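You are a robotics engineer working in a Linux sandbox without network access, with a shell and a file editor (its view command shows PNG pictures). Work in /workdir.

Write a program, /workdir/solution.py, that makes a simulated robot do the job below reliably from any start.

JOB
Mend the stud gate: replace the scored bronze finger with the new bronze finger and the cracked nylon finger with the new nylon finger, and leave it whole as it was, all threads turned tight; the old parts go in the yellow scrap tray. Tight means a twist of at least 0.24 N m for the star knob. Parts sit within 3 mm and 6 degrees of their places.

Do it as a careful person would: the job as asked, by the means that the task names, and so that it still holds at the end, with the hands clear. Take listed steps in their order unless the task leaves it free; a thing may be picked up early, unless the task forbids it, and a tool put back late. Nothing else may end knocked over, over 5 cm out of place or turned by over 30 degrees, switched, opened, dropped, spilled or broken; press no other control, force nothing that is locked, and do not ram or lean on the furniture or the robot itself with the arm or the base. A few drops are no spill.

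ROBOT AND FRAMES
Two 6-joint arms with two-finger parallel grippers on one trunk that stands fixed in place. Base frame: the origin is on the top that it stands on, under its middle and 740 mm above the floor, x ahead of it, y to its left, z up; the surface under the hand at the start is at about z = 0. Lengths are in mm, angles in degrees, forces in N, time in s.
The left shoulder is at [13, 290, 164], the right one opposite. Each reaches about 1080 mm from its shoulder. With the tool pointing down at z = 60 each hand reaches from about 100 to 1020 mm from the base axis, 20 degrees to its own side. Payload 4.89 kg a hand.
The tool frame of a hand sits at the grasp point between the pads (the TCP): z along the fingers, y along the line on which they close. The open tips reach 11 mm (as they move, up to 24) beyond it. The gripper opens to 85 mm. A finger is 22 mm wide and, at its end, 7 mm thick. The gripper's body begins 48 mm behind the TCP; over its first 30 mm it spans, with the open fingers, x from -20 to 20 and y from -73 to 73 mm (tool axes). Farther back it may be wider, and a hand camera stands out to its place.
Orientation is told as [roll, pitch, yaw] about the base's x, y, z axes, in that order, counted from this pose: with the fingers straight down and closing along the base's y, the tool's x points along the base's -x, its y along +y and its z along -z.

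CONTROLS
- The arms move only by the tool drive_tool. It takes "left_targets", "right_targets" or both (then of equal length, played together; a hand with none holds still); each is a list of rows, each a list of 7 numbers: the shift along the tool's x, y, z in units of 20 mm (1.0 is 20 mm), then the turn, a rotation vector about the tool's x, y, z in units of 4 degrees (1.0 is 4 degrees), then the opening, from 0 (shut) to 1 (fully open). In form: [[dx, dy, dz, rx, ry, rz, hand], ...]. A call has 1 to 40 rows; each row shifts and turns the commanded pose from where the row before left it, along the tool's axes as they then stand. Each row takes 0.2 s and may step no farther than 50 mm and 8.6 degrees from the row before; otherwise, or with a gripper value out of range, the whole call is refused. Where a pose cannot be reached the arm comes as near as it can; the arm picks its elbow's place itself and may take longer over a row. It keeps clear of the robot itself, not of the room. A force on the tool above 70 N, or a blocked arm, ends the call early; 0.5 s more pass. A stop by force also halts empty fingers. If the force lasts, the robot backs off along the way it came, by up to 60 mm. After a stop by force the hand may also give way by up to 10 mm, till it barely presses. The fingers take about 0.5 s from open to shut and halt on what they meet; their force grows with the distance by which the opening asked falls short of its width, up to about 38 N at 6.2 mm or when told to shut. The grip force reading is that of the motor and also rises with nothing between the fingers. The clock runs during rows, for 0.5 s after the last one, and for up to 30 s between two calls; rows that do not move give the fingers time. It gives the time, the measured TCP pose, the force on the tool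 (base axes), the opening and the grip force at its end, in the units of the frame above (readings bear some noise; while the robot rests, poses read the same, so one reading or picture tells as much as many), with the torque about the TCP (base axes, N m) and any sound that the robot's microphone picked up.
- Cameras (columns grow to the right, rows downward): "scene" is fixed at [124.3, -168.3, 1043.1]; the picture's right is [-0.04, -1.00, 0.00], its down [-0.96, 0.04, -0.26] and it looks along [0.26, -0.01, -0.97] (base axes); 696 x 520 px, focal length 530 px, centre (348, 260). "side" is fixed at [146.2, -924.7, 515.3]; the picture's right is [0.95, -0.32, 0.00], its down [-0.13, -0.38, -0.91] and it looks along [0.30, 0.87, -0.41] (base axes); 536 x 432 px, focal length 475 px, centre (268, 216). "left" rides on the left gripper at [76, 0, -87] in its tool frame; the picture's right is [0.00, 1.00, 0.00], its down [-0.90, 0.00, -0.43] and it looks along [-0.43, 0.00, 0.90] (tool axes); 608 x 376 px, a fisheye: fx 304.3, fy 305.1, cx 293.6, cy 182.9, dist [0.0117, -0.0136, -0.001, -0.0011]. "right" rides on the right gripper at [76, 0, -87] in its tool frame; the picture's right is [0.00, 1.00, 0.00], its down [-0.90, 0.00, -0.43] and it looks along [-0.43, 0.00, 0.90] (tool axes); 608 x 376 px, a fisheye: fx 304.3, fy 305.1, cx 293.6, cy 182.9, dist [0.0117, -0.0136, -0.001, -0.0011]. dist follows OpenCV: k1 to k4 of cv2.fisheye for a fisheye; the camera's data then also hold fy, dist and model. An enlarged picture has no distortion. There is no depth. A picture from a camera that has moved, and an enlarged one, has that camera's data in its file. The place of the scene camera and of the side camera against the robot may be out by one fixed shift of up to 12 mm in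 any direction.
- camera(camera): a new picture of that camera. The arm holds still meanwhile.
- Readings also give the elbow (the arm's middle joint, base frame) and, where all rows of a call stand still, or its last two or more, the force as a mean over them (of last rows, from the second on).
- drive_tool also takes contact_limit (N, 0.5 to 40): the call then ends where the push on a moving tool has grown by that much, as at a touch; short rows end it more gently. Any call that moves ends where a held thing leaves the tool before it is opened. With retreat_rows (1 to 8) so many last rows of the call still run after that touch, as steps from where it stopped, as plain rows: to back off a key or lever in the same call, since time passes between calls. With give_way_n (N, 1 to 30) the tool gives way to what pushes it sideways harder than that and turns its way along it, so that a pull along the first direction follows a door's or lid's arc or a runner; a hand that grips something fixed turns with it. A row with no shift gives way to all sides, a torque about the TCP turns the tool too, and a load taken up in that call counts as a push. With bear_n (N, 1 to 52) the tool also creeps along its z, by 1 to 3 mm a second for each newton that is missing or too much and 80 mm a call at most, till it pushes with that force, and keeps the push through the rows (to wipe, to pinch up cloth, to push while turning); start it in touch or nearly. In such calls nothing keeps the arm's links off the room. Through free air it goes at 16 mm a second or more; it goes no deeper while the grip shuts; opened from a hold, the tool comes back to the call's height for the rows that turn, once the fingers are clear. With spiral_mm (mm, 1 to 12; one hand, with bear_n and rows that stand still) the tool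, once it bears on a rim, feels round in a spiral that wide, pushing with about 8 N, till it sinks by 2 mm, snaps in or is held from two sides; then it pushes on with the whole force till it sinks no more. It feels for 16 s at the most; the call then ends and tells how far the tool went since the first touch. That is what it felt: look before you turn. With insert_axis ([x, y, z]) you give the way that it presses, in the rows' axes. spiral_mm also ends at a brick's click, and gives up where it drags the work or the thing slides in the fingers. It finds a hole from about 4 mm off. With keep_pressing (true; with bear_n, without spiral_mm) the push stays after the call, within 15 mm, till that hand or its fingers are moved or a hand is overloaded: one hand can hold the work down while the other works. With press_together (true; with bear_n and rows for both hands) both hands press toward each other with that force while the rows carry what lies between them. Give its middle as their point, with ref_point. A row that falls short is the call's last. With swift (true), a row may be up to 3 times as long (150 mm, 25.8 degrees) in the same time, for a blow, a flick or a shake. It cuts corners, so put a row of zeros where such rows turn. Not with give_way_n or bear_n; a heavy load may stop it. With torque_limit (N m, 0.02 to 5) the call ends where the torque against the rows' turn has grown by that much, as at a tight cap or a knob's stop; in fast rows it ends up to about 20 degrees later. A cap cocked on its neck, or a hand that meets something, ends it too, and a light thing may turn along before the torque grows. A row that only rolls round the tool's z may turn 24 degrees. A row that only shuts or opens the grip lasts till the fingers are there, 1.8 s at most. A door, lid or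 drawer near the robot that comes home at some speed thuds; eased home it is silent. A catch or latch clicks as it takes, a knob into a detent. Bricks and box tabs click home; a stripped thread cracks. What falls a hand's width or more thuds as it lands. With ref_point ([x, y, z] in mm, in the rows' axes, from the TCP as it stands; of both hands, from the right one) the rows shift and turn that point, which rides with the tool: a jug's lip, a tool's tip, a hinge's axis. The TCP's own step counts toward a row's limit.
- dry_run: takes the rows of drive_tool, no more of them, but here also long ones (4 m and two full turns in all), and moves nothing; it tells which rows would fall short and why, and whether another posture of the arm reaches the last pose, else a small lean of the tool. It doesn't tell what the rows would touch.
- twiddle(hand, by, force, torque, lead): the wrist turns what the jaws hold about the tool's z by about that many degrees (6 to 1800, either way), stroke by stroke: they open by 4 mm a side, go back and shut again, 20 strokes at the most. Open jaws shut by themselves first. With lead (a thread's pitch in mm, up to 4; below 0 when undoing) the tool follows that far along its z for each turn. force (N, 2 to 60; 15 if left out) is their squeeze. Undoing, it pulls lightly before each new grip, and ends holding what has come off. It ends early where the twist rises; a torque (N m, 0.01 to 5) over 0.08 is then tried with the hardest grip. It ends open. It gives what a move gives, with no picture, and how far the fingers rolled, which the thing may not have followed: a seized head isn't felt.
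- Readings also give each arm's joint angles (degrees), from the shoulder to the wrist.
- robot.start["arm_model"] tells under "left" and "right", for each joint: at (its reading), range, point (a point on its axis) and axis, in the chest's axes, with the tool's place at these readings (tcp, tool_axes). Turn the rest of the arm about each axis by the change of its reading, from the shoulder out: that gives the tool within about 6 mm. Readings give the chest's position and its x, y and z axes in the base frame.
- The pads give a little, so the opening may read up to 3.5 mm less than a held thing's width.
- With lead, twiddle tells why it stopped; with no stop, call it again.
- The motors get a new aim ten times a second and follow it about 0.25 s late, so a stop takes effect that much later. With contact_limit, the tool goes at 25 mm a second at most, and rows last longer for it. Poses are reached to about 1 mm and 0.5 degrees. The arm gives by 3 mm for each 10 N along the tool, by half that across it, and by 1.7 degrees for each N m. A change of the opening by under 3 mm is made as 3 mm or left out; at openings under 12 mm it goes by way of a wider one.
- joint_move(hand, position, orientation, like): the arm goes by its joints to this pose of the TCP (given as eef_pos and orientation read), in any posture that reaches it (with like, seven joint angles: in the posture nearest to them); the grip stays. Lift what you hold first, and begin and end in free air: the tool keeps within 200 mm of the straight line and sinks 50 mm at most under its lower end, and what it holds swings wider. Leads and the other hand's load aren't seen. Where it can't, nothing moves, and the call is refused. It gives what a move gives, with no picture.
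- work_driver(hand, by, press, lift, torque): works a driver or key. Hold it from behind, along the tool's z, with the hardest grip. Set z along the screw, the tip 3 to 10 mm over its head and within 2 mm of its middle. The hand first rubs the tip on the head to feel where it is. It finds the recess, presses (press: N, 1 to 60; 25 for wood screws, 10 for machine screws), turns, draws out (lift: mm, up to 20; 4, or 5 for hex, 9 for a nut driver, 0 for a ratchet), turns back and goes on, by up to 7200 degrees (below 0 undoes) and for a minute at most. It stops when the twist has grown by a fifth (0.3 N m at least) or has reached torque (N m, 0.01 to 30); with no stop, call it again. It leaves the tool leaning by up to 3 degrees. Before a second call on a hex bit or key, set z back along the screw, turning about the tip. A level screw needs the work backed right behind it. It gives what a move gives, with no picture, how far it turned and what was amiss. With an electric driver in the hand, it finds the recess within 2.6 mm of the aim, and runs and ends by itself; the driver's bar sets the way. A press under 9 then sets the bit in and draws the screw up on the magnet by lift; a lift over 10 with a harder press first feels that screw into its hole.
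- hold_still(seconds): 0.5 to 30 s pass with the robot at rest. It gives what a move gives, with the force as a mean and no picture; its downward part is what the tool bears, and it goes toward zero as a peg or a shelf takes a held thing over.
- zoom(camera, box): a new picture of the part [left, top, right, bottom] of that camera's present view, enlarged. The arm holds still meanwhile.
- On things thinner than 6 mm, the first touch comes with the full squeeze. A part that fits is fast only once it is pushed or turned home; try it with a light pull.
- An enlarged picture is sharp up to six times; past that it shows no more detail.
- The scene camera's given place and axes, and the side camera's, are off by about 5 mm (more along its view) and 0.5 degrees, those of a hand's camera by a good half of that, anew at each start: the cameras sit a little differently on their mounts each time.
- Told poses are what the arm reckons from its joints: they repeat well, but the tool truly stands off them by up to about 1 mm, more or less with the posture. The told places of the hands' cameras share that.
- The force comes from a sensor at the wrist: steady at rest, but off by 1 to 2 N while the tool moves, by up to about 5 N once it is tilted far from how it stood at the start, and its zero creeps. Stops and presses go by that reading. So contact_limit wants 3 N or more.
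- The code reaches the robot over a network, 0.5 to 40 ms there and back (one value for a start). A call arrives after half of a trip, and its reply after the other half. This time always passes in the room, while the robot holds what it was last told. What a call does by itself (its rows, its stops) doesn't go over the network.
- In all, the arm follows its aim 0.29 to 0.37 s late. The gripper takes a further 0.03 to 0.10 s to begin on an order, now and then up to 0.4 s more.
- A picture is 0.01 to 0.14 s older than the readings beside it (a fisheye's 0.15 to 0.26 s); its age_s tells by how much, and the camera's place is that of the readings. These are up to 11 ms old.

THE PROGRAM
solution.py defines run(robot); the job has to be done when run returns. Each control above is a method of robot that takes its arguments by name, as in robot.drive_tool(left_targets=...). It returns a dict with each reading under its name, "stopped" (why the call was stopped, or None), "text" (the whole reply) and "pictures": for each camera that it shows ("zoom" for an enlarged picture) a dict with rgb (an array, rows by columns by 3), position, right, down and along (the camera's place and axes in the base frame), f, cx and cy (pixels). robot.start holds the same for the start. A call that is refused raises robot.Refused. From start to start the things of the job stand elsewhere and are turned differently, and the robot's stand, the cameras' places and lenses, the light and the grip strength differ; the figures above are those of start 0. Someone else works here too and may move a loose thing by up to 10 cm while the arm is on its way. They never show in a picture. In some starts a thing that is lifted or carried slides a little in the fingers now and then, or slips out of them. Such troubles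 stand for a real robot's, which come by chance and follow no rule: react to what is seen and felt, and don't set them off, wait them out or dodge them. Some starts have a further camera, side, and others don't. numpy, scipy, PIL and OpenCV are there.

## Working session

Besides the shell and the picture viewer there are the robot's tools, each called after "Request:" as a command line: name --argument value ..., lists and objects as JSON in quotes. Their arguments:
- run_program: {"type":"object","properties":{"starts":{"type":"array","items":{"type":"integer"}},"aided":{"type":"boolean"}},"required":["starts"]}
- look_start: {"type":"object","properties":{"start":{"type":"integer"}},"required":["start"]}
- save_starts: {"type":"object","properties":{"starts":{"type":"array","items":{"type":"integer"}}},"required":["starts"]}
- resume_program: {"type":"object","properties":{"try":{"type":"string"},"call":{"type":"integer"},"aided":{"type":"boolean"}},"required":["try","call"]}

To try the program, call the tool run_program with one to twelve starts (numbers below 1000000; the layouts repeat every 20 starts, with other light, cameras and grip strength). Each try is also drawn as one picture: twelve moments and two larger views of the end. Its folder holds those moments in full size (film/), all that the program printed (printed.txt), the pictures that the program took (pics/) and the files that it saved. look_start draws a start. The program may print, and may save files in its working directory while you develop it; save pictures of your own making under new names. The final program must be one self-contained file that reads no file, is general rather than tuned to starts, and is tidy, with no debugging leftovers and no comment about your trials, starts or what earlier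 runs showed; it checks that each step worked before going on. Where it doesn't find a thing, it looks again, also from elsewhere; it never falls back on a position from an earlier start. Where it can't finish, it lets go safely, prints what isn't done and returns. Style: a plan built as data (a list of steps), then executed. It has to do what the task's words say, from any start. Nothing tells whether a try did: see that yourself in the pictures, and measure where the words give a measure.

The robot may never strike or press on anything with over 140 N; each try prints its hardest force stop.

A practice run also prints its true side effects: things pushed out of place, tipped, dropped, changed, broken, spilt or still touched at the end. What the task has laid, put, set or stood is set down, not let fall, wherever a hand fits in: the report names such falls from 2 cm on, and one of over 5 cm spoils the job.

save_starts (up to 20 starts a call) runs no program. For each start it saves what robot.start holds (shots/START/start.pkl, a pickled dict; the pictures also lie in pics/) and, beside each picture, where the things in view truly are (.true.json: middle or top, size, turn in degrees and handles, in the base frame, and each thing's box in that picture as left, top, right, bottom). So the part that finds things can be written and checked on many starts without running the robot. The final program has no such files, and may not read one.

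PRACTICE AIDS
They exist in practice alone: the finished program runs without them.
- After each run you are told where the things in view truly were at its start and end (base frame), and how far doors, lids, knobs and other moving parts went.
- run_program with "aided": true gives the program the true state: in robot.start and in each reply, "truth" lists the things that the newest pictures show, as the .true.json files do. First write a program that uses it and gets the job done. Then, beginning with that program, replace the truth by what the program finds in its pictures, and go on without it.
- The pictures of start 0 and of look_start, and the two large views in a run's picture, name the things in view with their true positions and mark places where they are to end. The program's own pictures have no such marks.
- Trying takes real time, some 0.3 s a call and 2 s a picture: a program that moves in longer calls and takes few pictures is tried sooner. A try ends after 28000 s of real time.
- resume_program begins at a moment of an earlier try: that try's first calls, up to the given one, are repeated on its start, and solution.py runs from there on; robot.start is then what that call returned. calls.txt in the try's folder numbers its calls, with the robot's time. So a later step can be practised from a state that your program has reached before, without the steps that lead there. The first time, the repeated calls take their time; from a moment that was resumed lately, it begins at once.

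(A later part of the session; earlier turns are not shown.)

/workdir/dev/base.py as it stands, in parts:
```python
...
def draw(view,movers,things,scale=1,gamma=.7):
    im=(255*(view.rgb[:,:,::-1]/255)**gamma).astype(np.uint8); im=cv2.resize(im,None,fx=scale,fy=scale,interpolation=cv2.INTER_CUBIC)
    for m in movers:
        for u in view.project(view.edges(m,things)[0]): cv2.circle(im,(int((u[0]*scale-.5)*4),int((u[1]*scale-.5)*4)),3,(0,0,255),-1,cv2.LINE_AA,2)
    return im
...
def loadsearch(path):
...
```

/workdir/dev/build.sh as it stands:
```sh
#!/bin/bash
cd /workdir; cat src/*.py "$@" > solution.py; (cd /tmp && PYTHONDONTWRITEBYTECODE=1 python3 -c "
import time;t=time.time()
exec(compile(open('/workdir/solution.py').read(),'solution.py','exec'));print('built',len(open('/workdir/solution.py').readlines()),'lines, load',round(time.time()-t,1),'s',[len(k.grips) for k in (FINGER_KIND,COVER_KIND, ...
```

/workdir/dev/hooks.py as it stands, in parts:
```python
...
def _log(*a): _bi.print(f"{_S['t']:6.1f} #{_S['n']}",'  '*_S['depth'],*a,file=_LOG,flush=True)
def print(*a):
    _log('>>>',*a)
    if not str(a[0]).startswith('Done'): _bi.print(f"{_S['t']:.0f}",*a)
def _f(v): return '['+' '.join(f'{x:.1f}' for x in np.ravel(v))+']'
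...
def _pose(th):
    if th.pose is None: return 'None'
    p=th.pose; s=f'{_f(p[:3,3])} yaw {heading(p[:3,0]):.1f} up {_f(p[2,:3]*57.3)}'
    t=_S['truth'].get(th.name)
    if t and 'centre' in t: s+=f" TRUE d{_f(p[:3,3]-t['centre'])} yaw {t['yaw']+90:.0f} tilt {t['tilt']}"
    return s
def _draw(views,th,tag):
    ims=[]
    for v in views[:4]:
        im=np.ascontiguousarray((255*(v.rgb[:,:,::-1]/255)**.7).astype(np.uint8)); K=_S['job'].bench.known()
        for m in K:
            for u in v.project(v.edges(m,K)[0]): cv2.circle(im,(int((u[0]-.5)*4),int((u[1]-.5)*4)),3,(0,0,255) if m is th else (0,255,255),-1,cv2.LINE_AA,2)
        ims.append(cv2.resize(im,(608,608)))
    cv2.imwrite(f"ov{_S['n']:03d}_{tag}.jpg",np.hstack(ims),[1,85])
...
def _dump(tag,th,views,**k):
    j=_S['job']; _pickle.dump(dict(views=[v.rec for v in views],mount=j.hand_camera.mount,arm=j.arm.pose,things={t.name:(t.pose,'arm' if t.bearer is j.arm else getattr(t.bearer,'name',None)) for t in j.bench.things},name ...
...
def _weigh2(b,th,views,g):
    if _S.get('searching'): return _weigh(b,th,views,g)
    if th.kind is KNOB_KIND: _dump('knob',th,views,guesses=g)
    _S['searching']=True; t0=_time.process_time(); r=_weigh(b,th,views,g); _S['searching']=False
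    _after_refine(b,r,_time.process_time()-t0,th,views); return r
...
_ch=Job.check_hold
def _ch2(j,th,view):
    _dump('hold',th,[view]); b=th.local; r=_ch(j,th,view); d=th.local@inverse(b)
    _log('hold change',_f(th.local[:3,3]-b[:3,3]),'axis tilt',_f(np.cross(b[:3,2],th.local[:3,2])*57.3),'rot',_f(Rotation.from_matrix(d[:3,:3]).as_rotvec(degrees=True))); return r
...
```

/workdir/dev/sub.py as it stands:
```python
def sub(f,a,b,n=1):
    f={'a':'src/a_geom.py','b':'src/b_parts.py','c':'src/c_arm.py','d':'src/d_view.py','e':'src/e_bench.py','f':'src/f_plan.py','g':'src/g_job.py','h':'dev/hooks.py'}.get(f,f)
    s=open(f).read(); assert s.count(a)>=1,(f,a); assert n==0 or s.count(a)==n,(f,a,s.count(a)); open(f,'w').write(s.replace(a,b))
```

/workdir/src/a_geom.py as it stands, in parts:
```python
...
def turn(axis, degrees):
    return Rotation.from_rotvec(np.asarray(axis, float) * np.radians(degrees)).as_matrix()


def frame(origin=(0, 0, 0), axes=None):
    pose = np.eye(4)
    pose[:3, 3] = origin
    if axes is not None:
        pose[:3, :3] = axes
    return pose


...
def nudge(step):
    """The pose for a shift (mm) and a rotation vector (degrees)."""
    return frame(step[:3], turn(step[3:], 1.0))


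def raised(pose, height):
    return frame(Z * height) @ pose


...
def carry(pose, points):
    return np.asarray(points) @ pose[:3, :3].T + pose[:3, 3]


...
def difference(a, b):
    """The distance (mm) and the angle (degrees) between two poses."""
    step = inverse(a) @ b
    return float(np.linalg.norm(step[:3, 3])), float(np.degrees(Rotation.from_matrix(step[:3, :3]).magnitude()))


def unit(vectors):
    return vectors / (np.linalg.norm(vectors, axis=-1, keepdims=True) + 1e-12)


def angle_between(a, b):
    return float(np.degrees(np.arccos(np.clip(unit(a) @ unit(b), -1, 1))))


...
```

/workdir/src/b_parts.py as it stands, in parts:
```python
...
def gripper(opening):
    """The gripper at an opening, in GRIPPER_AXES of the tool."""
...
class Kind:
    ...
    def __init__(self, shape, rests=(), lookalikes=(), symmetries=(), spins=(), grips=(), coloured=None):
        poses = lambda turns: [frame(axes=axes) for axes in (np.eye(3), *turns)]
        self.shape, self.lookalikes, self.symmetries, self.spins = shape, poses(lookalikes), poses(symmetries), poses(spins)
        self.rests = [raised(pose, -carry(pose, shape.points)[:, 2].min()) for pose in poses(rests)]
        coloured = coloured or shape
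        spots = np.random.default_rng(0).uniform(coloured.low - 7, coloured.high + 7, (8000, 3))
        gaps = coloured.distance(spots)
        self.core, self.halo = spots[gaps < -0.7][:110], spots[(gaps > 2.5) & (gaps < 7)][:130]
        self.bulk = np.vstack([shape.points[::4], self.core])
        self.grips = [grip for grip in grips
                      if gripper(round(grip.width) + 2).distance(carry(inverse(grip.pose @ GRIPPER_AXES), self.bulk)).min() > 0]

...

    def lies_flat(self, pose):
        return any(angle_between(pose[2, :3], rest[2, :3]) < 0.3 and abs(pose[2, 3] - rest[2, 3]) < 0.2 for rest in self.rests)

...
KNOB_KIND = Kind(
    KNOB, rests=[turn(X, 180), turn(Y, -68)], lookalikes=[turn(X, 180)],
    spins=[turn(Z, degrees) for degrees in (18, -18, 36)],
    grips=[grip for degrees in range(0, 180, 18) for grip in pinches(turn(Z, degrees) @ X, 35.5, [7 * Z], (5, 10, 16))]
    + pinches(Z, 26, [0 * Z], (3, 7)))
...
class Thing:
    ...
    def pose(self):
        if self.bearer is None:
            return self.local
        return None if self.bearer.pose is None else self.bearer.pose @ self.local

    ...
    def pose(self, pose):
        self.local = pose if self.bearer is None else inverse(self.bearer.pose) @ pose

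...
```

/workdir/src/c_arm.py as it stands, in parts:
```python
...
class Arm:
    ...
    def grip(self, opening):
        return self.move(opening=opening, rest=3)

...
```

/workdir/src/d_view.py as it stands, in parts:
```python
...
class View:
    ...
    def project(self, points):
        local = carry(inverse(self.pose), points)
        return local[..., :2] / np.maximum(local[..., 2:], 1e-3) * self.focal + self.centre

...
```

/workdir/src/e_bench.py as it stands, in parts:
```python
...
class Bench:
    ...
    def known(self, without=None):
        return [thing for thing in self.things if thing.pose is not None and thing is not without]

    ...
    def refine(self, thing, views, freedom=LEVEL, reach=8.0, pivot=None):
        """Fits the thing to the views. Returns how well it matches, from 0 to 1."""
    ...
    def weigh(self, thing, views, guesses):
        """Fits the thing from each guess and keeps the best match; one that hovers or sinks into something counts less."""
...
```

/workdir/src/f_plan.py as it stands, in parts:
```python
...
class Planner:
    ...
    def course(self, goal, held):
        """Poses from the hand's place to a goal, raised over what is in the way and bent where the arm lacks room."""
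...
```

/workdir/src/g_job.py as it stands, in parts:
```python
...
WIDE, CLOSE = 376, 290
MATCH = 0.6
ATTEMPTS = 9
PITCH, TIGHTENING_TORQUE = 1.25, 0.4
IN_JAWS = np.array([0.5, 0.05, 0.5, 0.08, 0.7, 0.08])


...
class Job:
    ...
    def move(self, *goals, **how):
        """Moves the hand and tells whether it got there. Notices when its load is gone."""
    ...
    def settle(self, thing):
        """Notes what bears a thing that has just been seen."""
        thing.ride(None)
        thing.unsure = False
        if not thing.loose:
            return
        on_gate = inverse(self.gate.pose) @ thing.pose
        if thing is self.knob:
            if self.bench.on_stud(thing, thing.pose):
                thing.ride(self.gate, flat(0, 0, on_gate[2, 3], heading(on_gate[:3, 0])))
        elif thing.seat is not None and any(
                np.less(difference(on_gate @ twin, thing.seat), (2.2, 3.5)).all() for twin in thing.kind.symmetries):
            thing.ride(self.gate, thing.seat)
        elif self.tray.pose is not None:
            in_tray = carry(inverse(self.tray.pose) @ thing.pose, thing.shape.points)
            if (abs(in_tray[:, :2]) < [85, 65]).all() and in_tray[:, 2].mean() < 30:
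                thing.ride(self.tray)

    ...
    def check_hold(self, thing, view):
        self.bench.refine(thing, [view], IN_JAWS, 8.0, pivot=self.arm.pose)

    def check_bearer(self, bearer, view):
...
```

```bash
cd /workdir; cat > /tmp/e3.py <<'EOF'
exec(open('dev/sub.py').read())
sub('b','gripper(round(grip.width) + 2)','gripper(round(grip.width) + 4)')
sub('g','''IN_JAWS = np.array([0.5, 0.05, 0.5, 0.08, 0.7, 0.08])
''','''HELD_FAST, HELD_LOOSELY = np.array([0.3, 0.15, 0.15, 0.15, 0.15, 1.0]), np.array([0.5, 0.15, 0.5, 0.3, 0.7, 1.0])
SLIDES = [nudge(np.array([x, 0, z, 0, pitch, 0.0])) for x in (-2, 2) for z in (0, 3, 6) for pitch in (-4, 0, 4)]
''')
sub('g','''        self.bench.refine(thing, [view], IN_JAWS, 8.0, pivot=self.arm.pose)
''','''        """Finds how the thing lies in the jaws: as it was gripped, unless a slide explains the view clearly better."""
        gripped, results = thing.local, []
        for slide, freedom, bonus in [(frame(), HELD_FAST, 0.09)] + [(slide, HELD_LOOSELY, 0.0) for slide in SLIDES]:
            thing.local = slide @ gripped
            results.append((bonus + self.bench.refine(thing, [view], freedom, 3.0, self.arm.pose), thing.local))
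        thing.local = max(results, key=lambda result: result[0])[1]
''')
sub('g','''        elif thing.seat is not None and any(
                np.less(difference(on_gate @ twin, thing.seat), (2.2, 3.5)).all() for twin in thing.kind.symmetries):
''','''        elif thing.seat is not None and thing.kind.offset(on_gate, thing.seat) < SEAT_PLAY:
''')
sub('g','MATCH = 0.6\n','MATCH, SEAT_PLAY = 0.6, 3.2\n')
sub('b','''    def lies_flat(self, pose):''','''    def offset(self, pose, other):
        """How far its points lie apart at two poses, at the most."""
        points = carry(other, self.bulk)
        return min(np.linalg.norm(carry(pose @ twin, self.bulk) - points, axis=1).max() for twin in self.symmetries)

    def lies_flat(self, pose):''')
sub('h',"b=th.local; r=_ch(j,th,view);","b=th.local; _S['searching']=True; r=_ch(j,th,view); _S['searching']=False; _log('hold',_pose(th)); _draw([view],th,'hold');")
sub('h',"    if th.kind is KNOB_KIND: _dump('knob',th,views,guesses=g)\n","    _dump('look',th,views,guesses=g)\n")
EOF
python3 /tmp/e3.py; dev/build.sh dev/hooks.py; cat > /tmp/h2.py <<'EOF'
exec(open('dev/base.py').read())
E=[]
for f in sorted(glob.glob('runs/021_*/hold*.pkl')):
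    job,th,views,d=loadsearch(f); t=d['truth']; A=job.arm.pose; t0=time.time()
    e0=A[:3,:3].T@(th.pose[:3,3]-t['centre']); job.check_hold(th,views[0]); e=A[:3,:3].T@(th.pose[:3,3]-t['centre']); E.append(e)
    if abs(e).max()>1.5 or abs(e-e0).max()>1.5: print(f[14:16],f[-7:-4],th.name,np.round(e0,1),np.round(e,1),t['tilt'],round(angle_between(th.pose[:3,2],Z)),round(time.time()-t0,1))
print(np.std(E,0))
EOF
python3 /tmp/h2.py
```

```text
0 built 1361 lines, load 1.5 s [2210, 728, 1536] 129
10 103 scored bronze finger [-1.6 -0.7 -0.3] [-1.6 -0.5 -0.3] 0 0 0.2
10 120 new bronze finger [ 1.2 -0.3 -0.2] [-0.6 -0.3 -0.6] 0 1 0.2
10 194 star knob [ 1.7 -0.3 -0.3] [-1.8  0.5  1. ] 0 1 0.8
11 122 new bronze finger [-1.4  0.1 -0.2] [-1.7  0.6 -0. ] 0 0 0.2
11 141 cracked nylon finger [-1.5  1.2  0.5] [-2.1  1.6  0.5] 0 0 0.2
14 104 scored bronze finger [-0.4  0.4  0.4] [-0.4  1.6  0.5] 0 0 0.3
14 183 gate cover [ 1.   0.2 -5.8] [ 0.9  0.4 -0.7] 2 2 0.3
14 213 star knob [ 0.5  0.1 -4.3] [-0.2 -0.3  0.2] 0 1 0.8
16 068 star knob [-1.1 -0.6 -0.3] [ 1.  -0.8 -1. ] 0 3 0.9
16 222 new bronze finger [ 0.8  0.6 -1.3] [-0.8  0.7  0.6] 4 5 0.3
19 069 star knob [ 1.2 -0.3 -0.7] [ 1.9 -0.1 -0.5] 1 0 0.7
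19 109 scored bronze finger [-1.7 -0.5 -1.5] [-1.1 -1.   1.5] 1 0 0.2
19 219 star knob [ 4.3 -0.6 -1.9] [ 0.6 -0.6  1. ] 2 3 0.9
[0.8  0.71 0.49]
```

```bash
cd /workdir; cat > dev/stress.py <<'EOF'


# ======== practice only: lets things go on their way, to exercise the recovery
ATTEMPTS=20
_CH={'star knob':.7,'gate cover':.45}; _DEF=.3; _MAXD=3
_put=Job.put; _tr=Job.travel; _S['drops']={}
def _put2(j,th,goal,bearer):
    if 'rng' not in _S: _S['rng']=np.random.default_rng(int(abs(j.arm.robot.start['pictures']['left']['rgb'].astype(int).sum())))
    key=(th.name,bearer is j.gate)
    _S['drop']=_S['rng'].random()<_CH.get(th.name,_DEF) and _S['drops'].get(key,0)<_MAXD
    if _S['drop']: _S['drops'][key]=_S['drops'].get(key,0)+1
    return _put(j,th,goal,bearer)
def _tr2(j,goal,opening=None):
    if _S.get('drop') and j.held is not None:
        _S['drop']=False; r=_S['rng']; th=j.held
        c=list(j.planner.course(goal,th)); k=r.integers(1,len(c)+1)
        j.move(c[0],contact_limit=20); j.move(*c[:k])
        if r.random()<.4:
            j.move(raised(j.arm.aim,15)); j.move(frame(j.arm.aim[:3,3],turn(unit(r.normal(size=3)*[1,1,0]),r.uniform(10,35))@j.arm.aim[:3,:3]))
        _log('STRESS drop',th.name,'at',_f(th.pose[:3,3]),'up',_f(th.pose[2,:3]))
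        j.arm.move(*[raised(p,j.arm.aim[2,3]-p[2,3]) for p in c[k:k+1]],opening=th.width+20,rest=2); j.arm.move(raised(j.arm.aim,25)); j.arm.grip(0); j.move(rest=1)
    return _tr(j,goal,opening)
Job.put=_put2; Job.travel=_tr2
EOF
dev/build.sh dev/hooks.py dev/stress.py
```

```text
0 built 1384 lines, load 1.5 s [2210, 728, 1536] 129
```

Request:
run_program --starts '[12,13,17,18]' --aided true

```text
start 12: the program ran to its end; ended at 864 s after 349 calls; force stops 0; side effects: none; picture: runs/022_start12/film.png
truly, at the start (base frame, mm): new bronze finger middle [362.0, 2.0, 10.0], turned -161.0 degrees; new nylon finger middle [154.0, -111.0, 10.0], turned -24.0 degrees; gate cover middle [280.0, -130.0, 48.0], turned -90.0 degrees; star knob middle [280.0, -130.0, 72.0], turned -90.0 degrees; scored bronze finger middle [271.0, -104.0, 40.0], turned -90.0 degrees; cracked nylon finger middle [271.0, -156.0, 40.0], turned -90.0 degrees; gate scrap top [295.0, -335.0, 4.0], turned -90.0 degrees; stud gate leaflet middle [546.0, -201.0, 133.0], turned -87.0 degrees; orange valve middle [335.0, -535.0, 24.0], turned -89.0 degrees; red valve middle [335.0, -593.0, 24.0], turned -87.0 degrees; yellow valve middle [335.0, -651.0, 24.0], turned -85.0 degrees; yellow scrap tray middle [295.0, -335.0, 15.0], turned -90.0 degrees; white valve middle [213.0, -535.0, 24.0], turned -95.0 degrees
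truly, at the end (base frame, mm): new bronze finger middle [271.0, -104.0, 40.0], turned -90.0 degrees; new nylon finger middle [270.0, -156.0, 40.0], turned -90.0 degrees; gate cover middle [280.0, -130.0, 48.0], turned -90.0 degrees; star knob middle [236.0, -25.0, 17.0], turned 158.0 degrees; scored bronze finger middle [295.0, -305.0, 14.0], turned -90.0 degrees; cracked nylon finger middle [295.0, -365.0, 14.0], turned -90.0 degrees; gate scrap top [295.0, -335.0, 4.0], turned -90.0 degrees; tape measure middle [420.0, 293.0, 33.0], turned -85.0 degrees
339 Trying again: the star knob slipped out of the hand.
648 Trying again: the star knob slipped out of the hand.
708 Trying again: there is no way to turn the star knob.
717 Trying again: there is no way to turn the star knob.
725 Trying again: there is no way to turn the star knob.
733 Trying again: there is no way to turn the star knob.
741 Trying again: there is no way to turn the star knob.
749 Trying again: there is no way to turn the star knob.
757 Trying again: there is no way to turn the star knob.
765 Trying again: there is no way to turn the star knob.
772 Trying again: there is no way to turn the star knob.
780 Trying again: there is no way to turn the star knob.
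788 Trying again: there is no way to turn the star knob.
796 Trying again: there is no way to turn the star knob.
804 Trying again: there is no way to turn the star knob.
812 Trying again: there is no way to turn the star knob.
820 Trying again: there is no way to turn the star knob.
828 Trying again: there is no way to turn the star knob.
836 Trying again: there is no way to turn the star knob.
844 Trying again: there is no way to turn the star knob.
854 Trying again: there is no way to turn the star knob.
854 Stopped: the star knob could not be brought to its place. Not done: screw the star knob on tight; see that the scored bronze finger is still in the tray; see that the cracked nylon finger is still in the tray; take the hand clear

start 13: the program ran to its end; ended at 563 s after 172 calls; force stops 0; side effects: none; picture: runs/022_start13/film.png
truly, at the start (base frame, mm): new bronze finger middle [367.0, 255.0, 10.0], turned -140.0 degrees; new nylon finger middle [176.0, 14.0, 10.0], turned -113.0 degrees; gate cover middle [330.0, -80.0, 48.0], turned -90.0 degrees; star knob middle [330.0, -80.0, 72.0], turned -90.0 degrees; scored bronze finger middle [320.0, -54.0, 40.0], turned -90.0 degrees; cracked nylon finger middle [320.0, -106.0, 40.0], turned -90.0 degrees; gate scrap top [345.0, -285.0, 4.0], turned -90.0 degrees; stud gate leaflet middle [612.0, 57.0, 133.0], turned -109.0 degrees; orange valve middle [385.0, -485.0, 24.0], turned -89.0 degrees; red valve middle [385.0, -543.0, 24.0], turned -87.0 degrees; yellow valve middle [385.0, -601.0, 24.0], turned -85.0 degrees; tape measure middle [470.0, 343.0, 33.0], turned -85.0 degrees; valve island leaflet middle [584.0, -830.0, 133.0], turned -90.0 degrees; yellow scrap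 tray middle [345.0, -285.0, 15.0], turned -90.0 degrees
truly, at the end (base frame, mm): new bronze finger middle [367.0, 255.0, 10.0], turned -140.0 degrees; new nylon finger middle [176.0, 14.0, 10.0], turned -113.0 degrees; gate cover middle [330.0, -80.0, 48.0], turned -90.0 degrees; star knob middle [400.0, -83.0, 59.0], turned 32.0 degrees; scored bronze finger middle [320.0, -54.0, 40.0], turned -90.0 degrees; cracked nylon finger middle [320.0, -106.0, 40.0], turned -90.0 degrees; gate scrap top [345.0, -285.0, 4.0], turned -90.0 degrees; tape measure middle [470.0, 343.0, 33.0], turned -85.0 degrees; stud gate leaflet middle [612.0, 57.0, 133.0], turned -109.0 degrees
338 Trying again: the star knob slipped out of the hand.
553 Stopped: the star knob is nowhere to be seen. Not done: unscrew the star knob and set it aside; lift off the cover and set it aside; put the scored bronze finger in the scrap tray; fit the new bronze finger; put the cracked nylon finger in the scrap tray; fit the new nylon finger; see that the new bronze finger is still in its slot; put the cover back; screw the star knob on tight; see that the scored bronze finger is still in the tray; see that the cracked nylon finger is still in the tray; take the hand clear

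start 17: the program ran to its end; ended at 728 s after 303 calls; force stops 0; side effects: none; picture: runs/022_start17/film.png
truly, at the start (base frame, mm): new bronze finger middle [392.0, -86.0, 10.0], turned 88.0 degrees; new nylon finger middle [279.0, -47.0, 10.0], turned -85.0 degrees; gate cover middle [330.0, -180.0, 48.0], turned -90.0 degrees; star knob middle [330.0, -180.0, 72.0], turned -90.0 degrees; scored bronze finger middle [321.0, -154.0, 40.0], turned -90.0 degrees; cracked nylon finger middle [321.0, -206.0, 40.0], turned -90.0 degrees; gate scrap top [345.0, -385.0, 4.0], turned -90.0 degrees; orange valve middle [385.0, -585.0, 24.0], turned -89.0 degrees; red valve middle [385.0, -643.0, 24.0], turned -87.0 degrees; white valve middle [263.0, -585.0, 24.0], turned -95.0 degrees; green valve middle [263.0, -643.0, 24.0], turned -93.0 degrees; yellow valve middle [385.0, -701.0, 24.0], turned -85.0 degrees; yellow scrap tray middle [345.0, -385.0, 15.0], turned -90.0 degrees; blue valve middle [263.0, -701.0, 24.0], turned -91.0 degrees; stud gate leaflet middle [614.0, -72.0, 133.0], turned -106.0 degrees; tape measure middle [470.0, 243.0, 33.0], turned -85.0 degrees
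truly, at the end (base frame, mm): 
337 Trying again: the star knob slipped out of the hand.
401 Trying again: the gate cover slipped out of the hand.
448 Trying again: the scored bronze finger slipped out of the hand.
610 Trying again: the gate cover slipped out of the hand.
652 Trying again: the gate cover slipped out of the hand.
673 Trying again: there is no way to turn the gate cover.
676 Trying again: there is no way to turn the gate cover.
679 Trying again: there is no way to turn the gate cover.
682 Trying again: there is no way to turn the gate cover.
684 Trying again: there is no way to turn the gate cover.
687 Trying again: there is no way to turn the gate cover.
690 Trying again: there is no way to turn the gate cover.
693 Trying again: there is no way to turn the gate cover.
696 Trying again: there is no way to turn the gate cover.
698 Trying again: there is no way to turn the gate cover.
702 Trying again: there is no way to turn the gate cover.
704 Trying again: there is no way to turn the gate cover.
707 Trying again: there is no way to turn the gate cover.
710 Trying again: there is no way to turn the gate cover.
713 Trying again: there is no way to turn the gate cover.
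716 Trying again: there is no way to turn the gate cover.
719 Trying again: there is no way to turn the gate cover.
722 Trying again: there is no way to turn the gate cover.
722 Stopped: the gate cover could not be brought to its place. Not done: put the cover back; screw the star knob on tight; see that the scored bronze finger is still in the tray; see that the cracked nylon finger is still in the tray; take the hand clear

start 18: the program ran to its end; ended at 445 s after 142 calls; force stops 0; side effects: none; picture: runs/022_start18/film.png
truly, at the start (base frame, mm): new bronze finger middle [344.0, 113.0, 10.0], turned -57.0 degrees; new nylon finger middle [177.0, -4.0, 10.0], turned 22.0 degrees; gate cover middle [330.0, -80.0, 48.0], turned -90.0 degrees; star knob middle [330.0, -80.0, 72.0], turned -90.0 degrees; scored bronze finger middle [321.0, -54.0, 40.0], turned -90.0 degrees; cracked nylon finger middle [321.0, -106.0, 40.0], turned -90.0 degrees; gate scrap top [345.0, -285.0, 4.0], turned -90.0 degrees; stud gate leaflet middle [593.0, -125.0, 133.0], turned -104.0 degrees; tape measure middle [469.0, 343.0, 33.0], turned -85.0 degrees; orange valve middle [385.0, -485.0, 24.0], turned -89.0 degrees; red valve middle [385.0, -543.0, 24.0], turned -87.0 degrees; yellow valve middle [385.0, -601.0, 24.0], turned -85.0 degrees; valve island leaflet middle [584.0, -830.0, 133.0], turned -90.0 degrees
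truly, at the end (base frame, mm): new bronze finger middle [344.0, 113.0, 10.0], turned -57.0 degrees; new nylon finger middle [177.0, -4.0, 10.0], turned 22.0 degrees; gate cover middle [151.0, -123.0, 10.0], turned -142.0 degrees; star knob middle [427.0, 69.0, 13.0], turned -36.0 degrees; scored bronze finger middle [321.0, -54.0, 40.0], turned -90.0 degrees; cracked nylon finger middle [321.0, -106.0, 40.0], turned -90.0 degrees; gate scrap top [345.0, -285.0, 4.0], turned -90.0 degrees; tape measure middle [469.0, 343.0, 33.0], turned -85.0 degrees
360 Trying again: the gate cover slipped out of the hand.
382 Trying again: there is no way to turn the gate cover.
385 Trying again: there is no way to turn the gate cover.
388 Trying again: there is no way to turn the gate cover.
391 Trying again: there is no way to turn the gate cover.
394 Trying again: there is no way to turn the gate cover.
397 Trying again: there is no way to turn the gate cover.
400 Trying again: there is no way to turn the gate cover.
403 Trying again: there is no way to turn the gate cover.
406 Trying again: there is no way to turn the gate cover.
409 Trying again: there is no way to turn the gate cover.
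412 Trying again: there is no way to turn the gate cover.
415 Trying again: there is no way to turn the gate cover.
418 Trying again: there is no way to turn the gate cover.
422 Trying again: there is no way to turn the gate cover.
424 Trying again: there is no way to turn the gate cover.
428 Trying again: there is no way to turn the gate cover.
430 Trying again: there is no way to turn the gate cover.
434 Trying again: there is no way to turn the gate cover.
437 Trying again: there is no way to turn the gate cover.
437 Stopped: the gate cover could not be brought to its place. Not done: lift off the cover and set it aside; put the scored bronze finger in the scrap tray; fit the new bronze finger; put the cracked nylon finger in the scrap tray; fit the new nylon finger; see that the new bronze finger is still in its slot; put the cover back; screw the star knob on tight; see that the scored bronze finger is still in the tray; see that the cracked nylon finger is still in the tray; take the hand clear
```

```bash
cd /workdir; for s in 12 13 17 18; do echo == $s; awk '/STRESS/{c=14} c>0{print; c--}' runs/022_start$s/log.txt | grep -vE "hold|bearer|let go|drive_tool" | cut -c1-185 | awk '!seen[substr($0,12,60)]++' | head -50; done
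```

```text
== 12
 329.7 #69    STRESS drop star knob at [269.2 -52.0 79.2] up [0.0 -0.0 1.0]
 338.6 #75  >>> Trying again: the star knob slipped out of the hand.
 338.6 #75  locate star knob
 348.0 #81    search star knob at [266.8 -33.3 0.0] q=0.52 [237.6 -30.6 19.5] yaw -66.3 up [52.8 14.7 16.6] TRUE d[-0.4 0.4 2.5] yaw 151 tilt 90 3.3s
 356.2 #85    refine star knob x2 q=0.58 col=0.52 [238.1 -29.8 18.4] yaw 45.3 up [44.3 -34.8 10.6] TRUE d[0.1 1.2 1.4] yaw 151 tilt 90 0.5s
 375.5 #93    search star knob at [423.4 270.6 0.0] q=0.41 [422.4 271.3 13.0] yaw 19.4 up [-0.0 0.0 57.3] TRUE d[184.4 302.3 -4.0] yaw 151 tilt 90 2.4s
 388.8 #99    search star knob at [380.0 0.0 0.0] q=0.40 [232.4 -30.4 13.0] yaw -67.4 up [0.0 -0.0 -57.3] TRUE d[-5.6 0.6 -4.0] yaw 151 tilt 90 4.3s
 403.0 #105    search star knob at [200.0 0.0 0.0] q=0.74 [238.4 -30.7 18.4] yaw -117.2 up [39.8 41.2 -1.2] TRUE d[0.4 0.3 1.4] yaw 151 tilt 90 3.5s
 412.1 #109    refine star knob x2 q=0.67 col=0.53 [238.3 -30.2 17.7] yaw -117.6 up [45.1 35.4 0.6] TRUE d[0.3 0.8 0.7] yaw 151 tilt 90 0.4s
 412.1 #109  route grip [9.2 12.6 16.0] way [-0.5 -0.7 -0.5] w35.5 lean 33/60 -> [260.0 25.0 13.0] yaw -30 up [0.0 0.0 1.0] 0.2s
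 412.1 #109  pick star knob
 420.6 #112    refine star knob x1 q=0.67 col=0.46 [238.3 -29.8 17.7] yaw -117.1 up [45.1 35.4 0.6] TRUE d[0.3 1.2 0.7] yaw 151 tilt 90 0.1s
 422.2 #113  route grip [9.5 13.1 15.9] way [-0.5 -0.7 -0.5] w35.5 lean 33/60 -> [260.0 25.0 13.0] yaw -30 up [0.0 0.0 1.0] 0.1s
 422.2 #113  put star knob
 638.4 #242    STRESS drop star knob at [270.5 -21.9 56.7] up [0.1 0.4 0.9]
 647.8 #248  >>> Trying again: the star knob slipped out of the hand.
 647.8 #248  locate star knob
 656.3 #254    search star knob at [268.8 -43.2 0.0] q=0.53 [231.9 -37.6 18.7] yaw 157.6 up [5.1 57.0 -1.7] TRUE d[-4.1 -12.6 1.7] yaw 248 tilt 90 4.5s
 665.8 #258    refine star knob x2 q=0.47 col=0.63 [230.5 -37.7 17.6] yaw 156.3 up [18.4 54.0 -5.1] TRUE d[-5.5 -12.7 0.6] yaw 248 tilt 90 0.5s
 685.2 #266    search star knob at [423.4 271.1 0.0] q=0.44 [420.7 271.4 13.0] yaw -133.0 up [0.0 -0.0 57.3] TRUE d[184.7 296.4 -4.0] yaw 248 tilt 90 2.3s
 698.4 #272    search star knob at [380.0 0.0 0.0] q=0.63 [235.8 -24.8 16.8] yaw -21.0 up [13.2 55.6 4.4] TRUE d[-0.2 0.2 -0.2] yaw 248 tilt 90 4.0s
 708.3 #276    refine star knob x2 q=0.68 col=0.51 [236.5 -23.7 16.8] yaw -22.2 up [16.9 54.8 0.5] TRUE d[0.5 1.3 -0.2] yaw 248 tilt 90 0.5s
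 708.3 #276  >>> Trying again: there is no way to turn the star knob.
 716.7 #280    refine star knob x2 q=0.63 col=0.50 [236.5 -24.0 17.3] yaw -21.9 up [17.8 54.4 1.0] TRUE d[0.5 1.0 0.3] yaw 248 tilt 90 0.1s
 724.8 #284    refine star knob x2 q=0.69 col=0.53 [236.4 -24.0 17.3] yaw -21.7 up [17.8 54.4 1.5] TRUE d[0.4 1.0 0.3] yaw 248 tilt 90 0.1s
== 13
 329.0 #69    STRESS drop star knob at [331.6 -41.9 93.0] up [-0.0 0.0 1.0]
 337.9 #75  >>> Trying again: the star knob slipped out of the hand.
 337.9 #75  locate star knob
 347.3 #81    search star knob at [331.7 -23.2 0.0] q=0.51 [484.9 -72.5 13.0] yaw 124.1 up [-0.0 0.0 57.3] TRUE d[84.9 10.5 -46.0] yaw 122 tilt 180 3.6s
 356.9 #85    refine star knob x2 q=0.39 col=0.58 [485.1 -77.8 13.0] yaw 123.3 up [-0.0 0.0 -57.3] TRUE d[85.1 5.2 -46.0] yaw 122 tilt 180 0.2s
 378.7 #94    search star knob at [472.5 319.1 0.0] q=0.42 [468.1 366.0 13.0] yaw -147.6 up [-0.0 -0.0 -57.3] TRUE d[68.1 449.0 -46.0] yaw 122 tilt 180 2.5s
 392.8 #100    search star knob at [380.0 0.0 0.0] q=0.51 [509.4 -14.3 13.0] yaw 123.3 up [0.0 0.0 57.3] TRUE d[109.4 68.7 -46.0] yaw 122 tilt 180 3.9s
 401.9 #104    refine star knob x2 q=0.40 col=0.72 [510.3 -15.3 13.0] yaw 112.2 up [-0.0 0.0 57.3] TRUE d[110.3 67.7 -46.0] yaw 122 tilt 180 0.2s
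 413.1 #110    search star knob at [200.0 0.0 0.0] q=0.69 [367.2 -67.4 63.0] yaw 102.6 up [-2.0 1.3 57.2] TRUE d[-32.8 15.6 4.0] yaw 122 tilt 180 4.1s
 423.8 #114    refine star knob x2 q=0.31 col=0.55 [371.2 -70.1 62.0] yaw 140.9 up [-2.8 -1.1 57.2] TRUE d[-28.8 12.9 3.0] yaw 122 tilt 180 0.5s
 434.9 #120    search star knob at [380.0 170.0 0.0] q=0.52 [476.8 324.7 13.0] yaw 166.0 up [-0.0 -0.0 57.3] TRUE d[76.8 407.7 -46.0] yaw 122 tilt 180 2.5s
 448.1 #124    refine star knob x2 q=0.32 col=0.66 [474.5 321.8 13.0] yaw 164.7 up [-0.0 -0.0 57.3] TRUE d[74.5 404.8 -46.0] yaw 122 tilt 180 0.2s
 460.9 #131    search star knob at [200.0 170.0 0.0] q=0.38 [127.3 175.2 13.0] yaw -56.9 up [-0.0 -0.0 -57.3] TRUE d[-272.7 258.2 -46.0] yaw 122 tilt 180 2.5s
 475.0 #137    search star knob at [380.0 -170.0 0.0] q=0.42 [553.6 -23.5 13.0] yaw 85.1 up [0.0 -0.0 57.3] TRUE d[153.6 59.5 -46.0] yaw 122 tilt 180 3.6s
== 17
 328.6 #69    STRESS drop star knob at [311.0 -173.7 95.8] up [0.0 0.0 1.0]
 337.2 #75  >>> Trying again: the star knob slipped out of the hand.
 337.2 #75  locate star knob
 345.6 #81    search star knob at [307.7 -173.4 0.0] q=0.80 [310.0 -172.6 71.6] yaw -83.5 up [-0.5 -0.2 57.3] TRUE d[-1.0 1.4 -0.4] yaw 132 tilt 0 4.7s
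 354.8 #85    refine star knob x2 q=0.77 col=0.94 [310.1 -172.8 71.4] yaw -84.5 up [0.2 -0.2 57.3] TRUE d[-0.9 1.2 -0.6] yaw 132 tilt 0 0.5s
 354.8 #85  route grip [0.0 0.0 14.0] way [0.0 -0.0 -1.0] w35.5 lean 0/0 -> [170.0 -140.0 13.0] yaw -90 up [0.0 0.0 1.0] 0.4s
 354.8 #85  pick star knob
 360.6 #88    refine star knob x1 q=0.82 col=0.71 [310.4 -172.8 71.4] yaw -84.3 up [0.2 -0.2 57.3] TRUE d[-0.6 1.2 -0.6] yaw 132 tilt 0 0.1s
 362.1 #89  route grip [0.0 -0.2 14.7] way [0.0 -0.0 -1.0] w35.5 lean 0/0 -> [170.0 -140.0 13.0] yaw -90 up [0.0 0.0 1.0] 0.1s
 362.1 #89  put star knob
 392.2 #108    STRESS drop gate cover at [421.6 3.5 42.1] up [0.0 -0.0 1.0]
 401.0 #114  >>> Trying again: the gate cover slipped out of the hand.
 401.0 #114  locate gate cover
 411.5 #120    search gate cover at [430.4 21.9 0.0] q=0.75 [419.8 11.4 10.2] yaw -5.5 up [-0.0 0.0 57.3] TRUE d[-1.2 0.4 0.2] yaw -5 tilt 0 3.7s
 420.5 #124    refine gate cover x2 q=0.84 col=0.96 [419.9 11.7 10.2] yaw -5.2 up [-0.0 0.0 57.3] TRUE d[-1.1 0.7 0.2] yaw -5 tilt 0 0.1s
 420.5 #124  >>> Done: lift off the cover and set it aside
 420.5 #124  locate scored bronze finger
 427.1 #128    refine scored bronze finger x2 q=0.89 col=0.93 [320.0 -152.8 39.9] yaw -0.1 up [-0.2 0.4 57.3] TRUE d[-1.0 1.2 -0.1] yaw 0 tilt 0 0.0s
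 427.1 #128  route grip [-10.0 -0.0 23.9] way [0.0 0.0 -1.0] w16 lean 0/0 -> [344.8 -353.7 14.0] yaw -0 up [-0.0 -0.0 1.0] 0.3s
 427.1 #128  pick scored bronze finger
 432.6 #131    refine scored bronze finger x1 q=0.98 col=0.92 [320.2 -152.9 40.0] yaw -0.2 up [-0.0 0.0 57.3] TRUE d[-0.8 1.1 -0.0] yaw 0 tilt 0 0.0s
 434.1 #132  route grip [-9.5 0.0 23.7] way [0.0 0.0 -1.0] w16 lean 0/0 -> [344.8 -353.7 14.0] yaw -0 up [-0.0 -0.0 1.0] 0.2s
 434.1 #132  put scored bronze finger scrap tray
 439.5 #134    STRESS drop scored bronze finger at [338.1 -293.5 55.7] up [-0.0 -0.0 1.0]
 447.7 #140  >>> Trying again: the scored bronze finger slipped out of the hand.
 458.9 #146    search scored bronze finger at [340.3 -313.4 0.0] q=0.90 [345.5 -277.6 10.0] yaw 17.2 up [-0.0 0.0 57.3] TRUE d[-0.5 1.4 0.0] yaw 18 tilt 0 4.9s
 469.3 #150    refine scored bronze finger x2 q=0.94 col=0.82 [345.5 -277.8 10.0] yaw 17.3 up [-0.0 0.0 57.3] TRUE d[-0.5 1.2 0.0] yaw 18 tilt 0 0.2s
 469.3 #150  route grip [-0.0 0.0 23.9] way [0.0 0.0 -1.0] w16 lean 0/0 -> [344.8 -353.7 14.0] yaw -0 up [-0.0 -0.0 1.0] 0.3s
 475.4 #153    refine scored bronze finger x1 q=0.98 col=0.87 [345.4 -278.1 10.0] yaw 17.3 up [-0.0 0.0 57.3] TRUE d[-0.6 0.9 0.0] yaw 18 tilt 0 0.0s
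 476.9 #154  route grip [0.6 0.0 24.8] way [0.0 0.0 -1.0] w16 lean 0/0 -> [344.8 -353.7 14.0] yaw -0 up [-0.0 -0.0 1.0] 0.2s
 481.1 #157    refine scrap tray x1 q=0.91 col=0.92 [344.1 -383.8 0.0] yaw -0.2 up [-0.0 -0.0 57.3] 0.0s
 600.9 #230    STRESS drop gate cover at [337.6 -161.6 98.9] up [0.0 -0.0 1.0]
 619.9 #242    search gate cover at [329.5 -178.2 0.0] q=0.83 [341.5 -116.7 37.6] yaw 19.5 up [-0.3 -34.1 46.0] TRUE d[-0.5 1.3 -0.4] yaw 20 tilt 36 4.2s
 629.6 #246    refine gate cover x2 q=0.83 col=0.94 [341.1 -117.0 37.1] yaw 19.7 up [0.3 -33.8 46.3] TRUE d[-0.9 1.0 -0.9] yaw 20 tilt 36 0.2s
 629.6 #246  route grip [0.0 -4.8 23.9] way [0.0 0.3 -1.0] w52 lean 21/15 -> [329.4 -178.6 48.2] yaw -0 up [-0.0 0.0 1.0] 0.1s
 629.6 #246  pick gate cover
 638.0 #249    refine gate cover x1 q=0.99 col=0.97 [341.4 -117.6 37.1] yaw 20.0 up [0.3 -33.8 46.3] TRUE d[-0.6 0.4 -0.9] yaw 20 tilt 36 0.0s
 639.5 #250  route grip [0.0 -4.1 24.9] way [0.0 0.3 -1.0] w52 lean 21/15 -> [329.4 -178.6 48.2] yaw -0 up [-0.0 0.0 1.0] 0.0s
 639.5 #250  put gate cover stud gate
 643.3 #252    STRESS drop gate cover at [333.0 -161.4 90.6] up [0.0 -0.2 1.0]
 663.0 #264    search gate cover at [331.1 -169.3 0.0] q=0.86 [376.2 -15.5 10.2] yaw -32.5 up [-0.0 0.0 -57.3] TRUE d[2.2 -0.5 -6.8] yaw 149 tilt 167 3.5s
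 672.8 #268    refine gate cover x2 q=0.83 col=0.91 [375.6 -15.5 10.2] yaw -32.4 up [-0.0 -0.0 -57.3] TRUE d[1.6 -0.5 -6.8] yaw 149 tilt 167 0.1s
 672.8 #268  >>> Trying again: there is no way to turn the gate cover.
 675.6 #270    refine gate cover x1 q=0.80 col=0.90 [375.5 -15.5 10.2] yaw -32.2 up [-0.0 -0.0 -57.3] TRUE d[1.5 -0.5 -6.8] yaw 149 tilt 167 0.0s
 678.6 #272    refine gate cover x1 q=0.81 col=0.90 [375.6 -15.4 10.2] yaw -32.3 up [-0.0 -0.0 -57.3] TRUE d[1.6 -0.4 -6.8] yaw 149 tilt 167 0.0s
 681.5 #274    refine gate cover x1 q=0.80 col=0.90 [375.6 -15.4 10.2] yaw -32.3 up [-0.0 -0.0 -57.3] TRUE d[1.6 -0.4 -6.8] yaw 149 tilt 167 0.0s
== 18
 350.8 #89    STRESS drop gate cover at [250.7 -101.4 97.1] up [0.1 -0.3 0.9]
 360.3 #95  >>> Trying again: the gate cover slipped out of the hand.
 360.3 #95  locate gate cover
 371.0 #101    search gate cover at [229.3 -100.3 0.0] q=0.89 [149.6 -123.0 10.2] yaw 128.0 up [-0.0 0.0 -57.3] TRUE d[-1.4 -0.0 0.2] yaw -52 tilt 180 4.9s
 381.7 #105    refine gate cover x2 q=0.87 col=0.91 [149.7 -123.3 10.2] yaw 127.9 up [0.0 0.0 -57.3] TRUE d[-1.3 -0.3 0.2] yaw -52 tilt 180 0.1s
 381.7 #105  >>> Trying again: there is no way to turn the gate cover.
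 381.7 #105  locate gate cover
 384.9 #107    refine gate cover x1 q=0.84 col=0.92 [150.0 -123.1 10.2] yaw 127.8 up [0.0 0.0 -57.3] TRUE d[-1.0 -0.1 0.2] yaw -52 tilt 180 0.0s
 387.9 #109    refine gate cover x1 q=0.85 col=0.91 [150.0 -123.1 10.2] yaw 127.8 up [0.0 0.0 -57.3] TRUE d[-1.0 -0.1 0.2] yaw -52 tilt 180 0.0s
 390.9 #111    refine gate cover x1 q=0.85 col=0.92 [150.0 -123.3 10.2] yaw 127.9 up [0.0 0.0 -57.3] TRUE d[-1.0 -0.3 0.2] yaw -52 tilt 180 0.0s
```

```bash
cd /workdir; ls runs/022_start12/*.pkl runs/022_start13/*.pkl | tr '\n' ' ' | sed 's/runs.022_start//g'; cat > /tmp/k5.py <<'EOF'
exec(open('dev/base.py').read())
ims=[]
for f in ['12/look085','12/look109','12/look276','12/search254','13/search081','13/search100']:
    job,th,views,d=loadsearch('runs/022_start'+f+'.pkl')
    if 'look' in f: job.bench.weigh(th,views,d['guesses'])
    c=np.array(d['truth']['centre'],float)
    for v in views[:2]:
        u=v.project(c); K=job.bench.known()
        im=draw(v,[th] if 'look' in f else [],K,4,gamma=.5); x,y=(u*4).astype(int); r=int(4*v.focal*32/np.linalg.norm(v.pose[:3,3]-c))
        im=cv2.copyMakeBorder(im,r,r,r,r,0); 
        ims.append(cv2.resize(im[max(y,0):y+2*r,max(x,0):x+2*r],(330,330),interpolation=cv2.INTER_AREA))
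cv2.imwrite('/tmp/m.jpg',np.vstack([np.hstack(ims[k:k+4]) for k in (0,4,8)]))
EOF
python3 /tmp/k5.py
```

```text
12/hold116.pkl 12/hold133.pkl 12/hold150.pkl 12/hold167.pkl 12/hold186.pkl 12/hold203.pkl 12/hold224.pkl 12/look015.pkl 12/look037.pkl 12/look047.pkl 12/look057.pkl 12/look061.pkl 12/look085.pkl 12/look109.pkl 12/look122.pkl 12/look126.pkl 12/look139.pkl 12/look143.pkl 12/look158.pkl 12/look160.pkl 12/look175.pkl 12/look179.pkl 12/look194.pkl 12/look196.pkl 12/look211.pkl 12/look215.pkl 12/look217.pkl 12/look232.pkl 12/look234.pkl 12/look258.pkl 12/look276.pkl 12/look280.pkl 12/look284.pkl 12/look288.pkl 12/look292.pkl 12/look296.pkl 12/look300.pkl 12/look304.pkl 12/look308.pkl 12/look312.pkl 12/look316.pkl 12/look320.pkl 12/look324.pkl 12/look328.pkl 12/look332.pkl 12/look336.pkl 12/look340.pkl 12/look344.pkl 12/look348.pkl 12/search081.pkl 12/search093.pkl 12/search099.pkl 12/search105.pkl 12/search254.pkl 12/search266.pkl 12/search272.pkl 13/look014.pkl 13/look037.pkl 13/look047.pkl 13/look057.pkl 13/look061.pkl 13/look085.pkl 13/look104.pkl 13/look114.pkl 13/look124.pkl 13/look147.pkl 13/search081.pkl 13/search094.pkl 13/search100.pkl 13/search110.pkl 13/search120.pkl 13/search131.pkl 13/search137.pkl 13/search143.pkl 13/search153.pkl 13/search159.pkl 13/search165.pkl 13/search171.pkl 
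```

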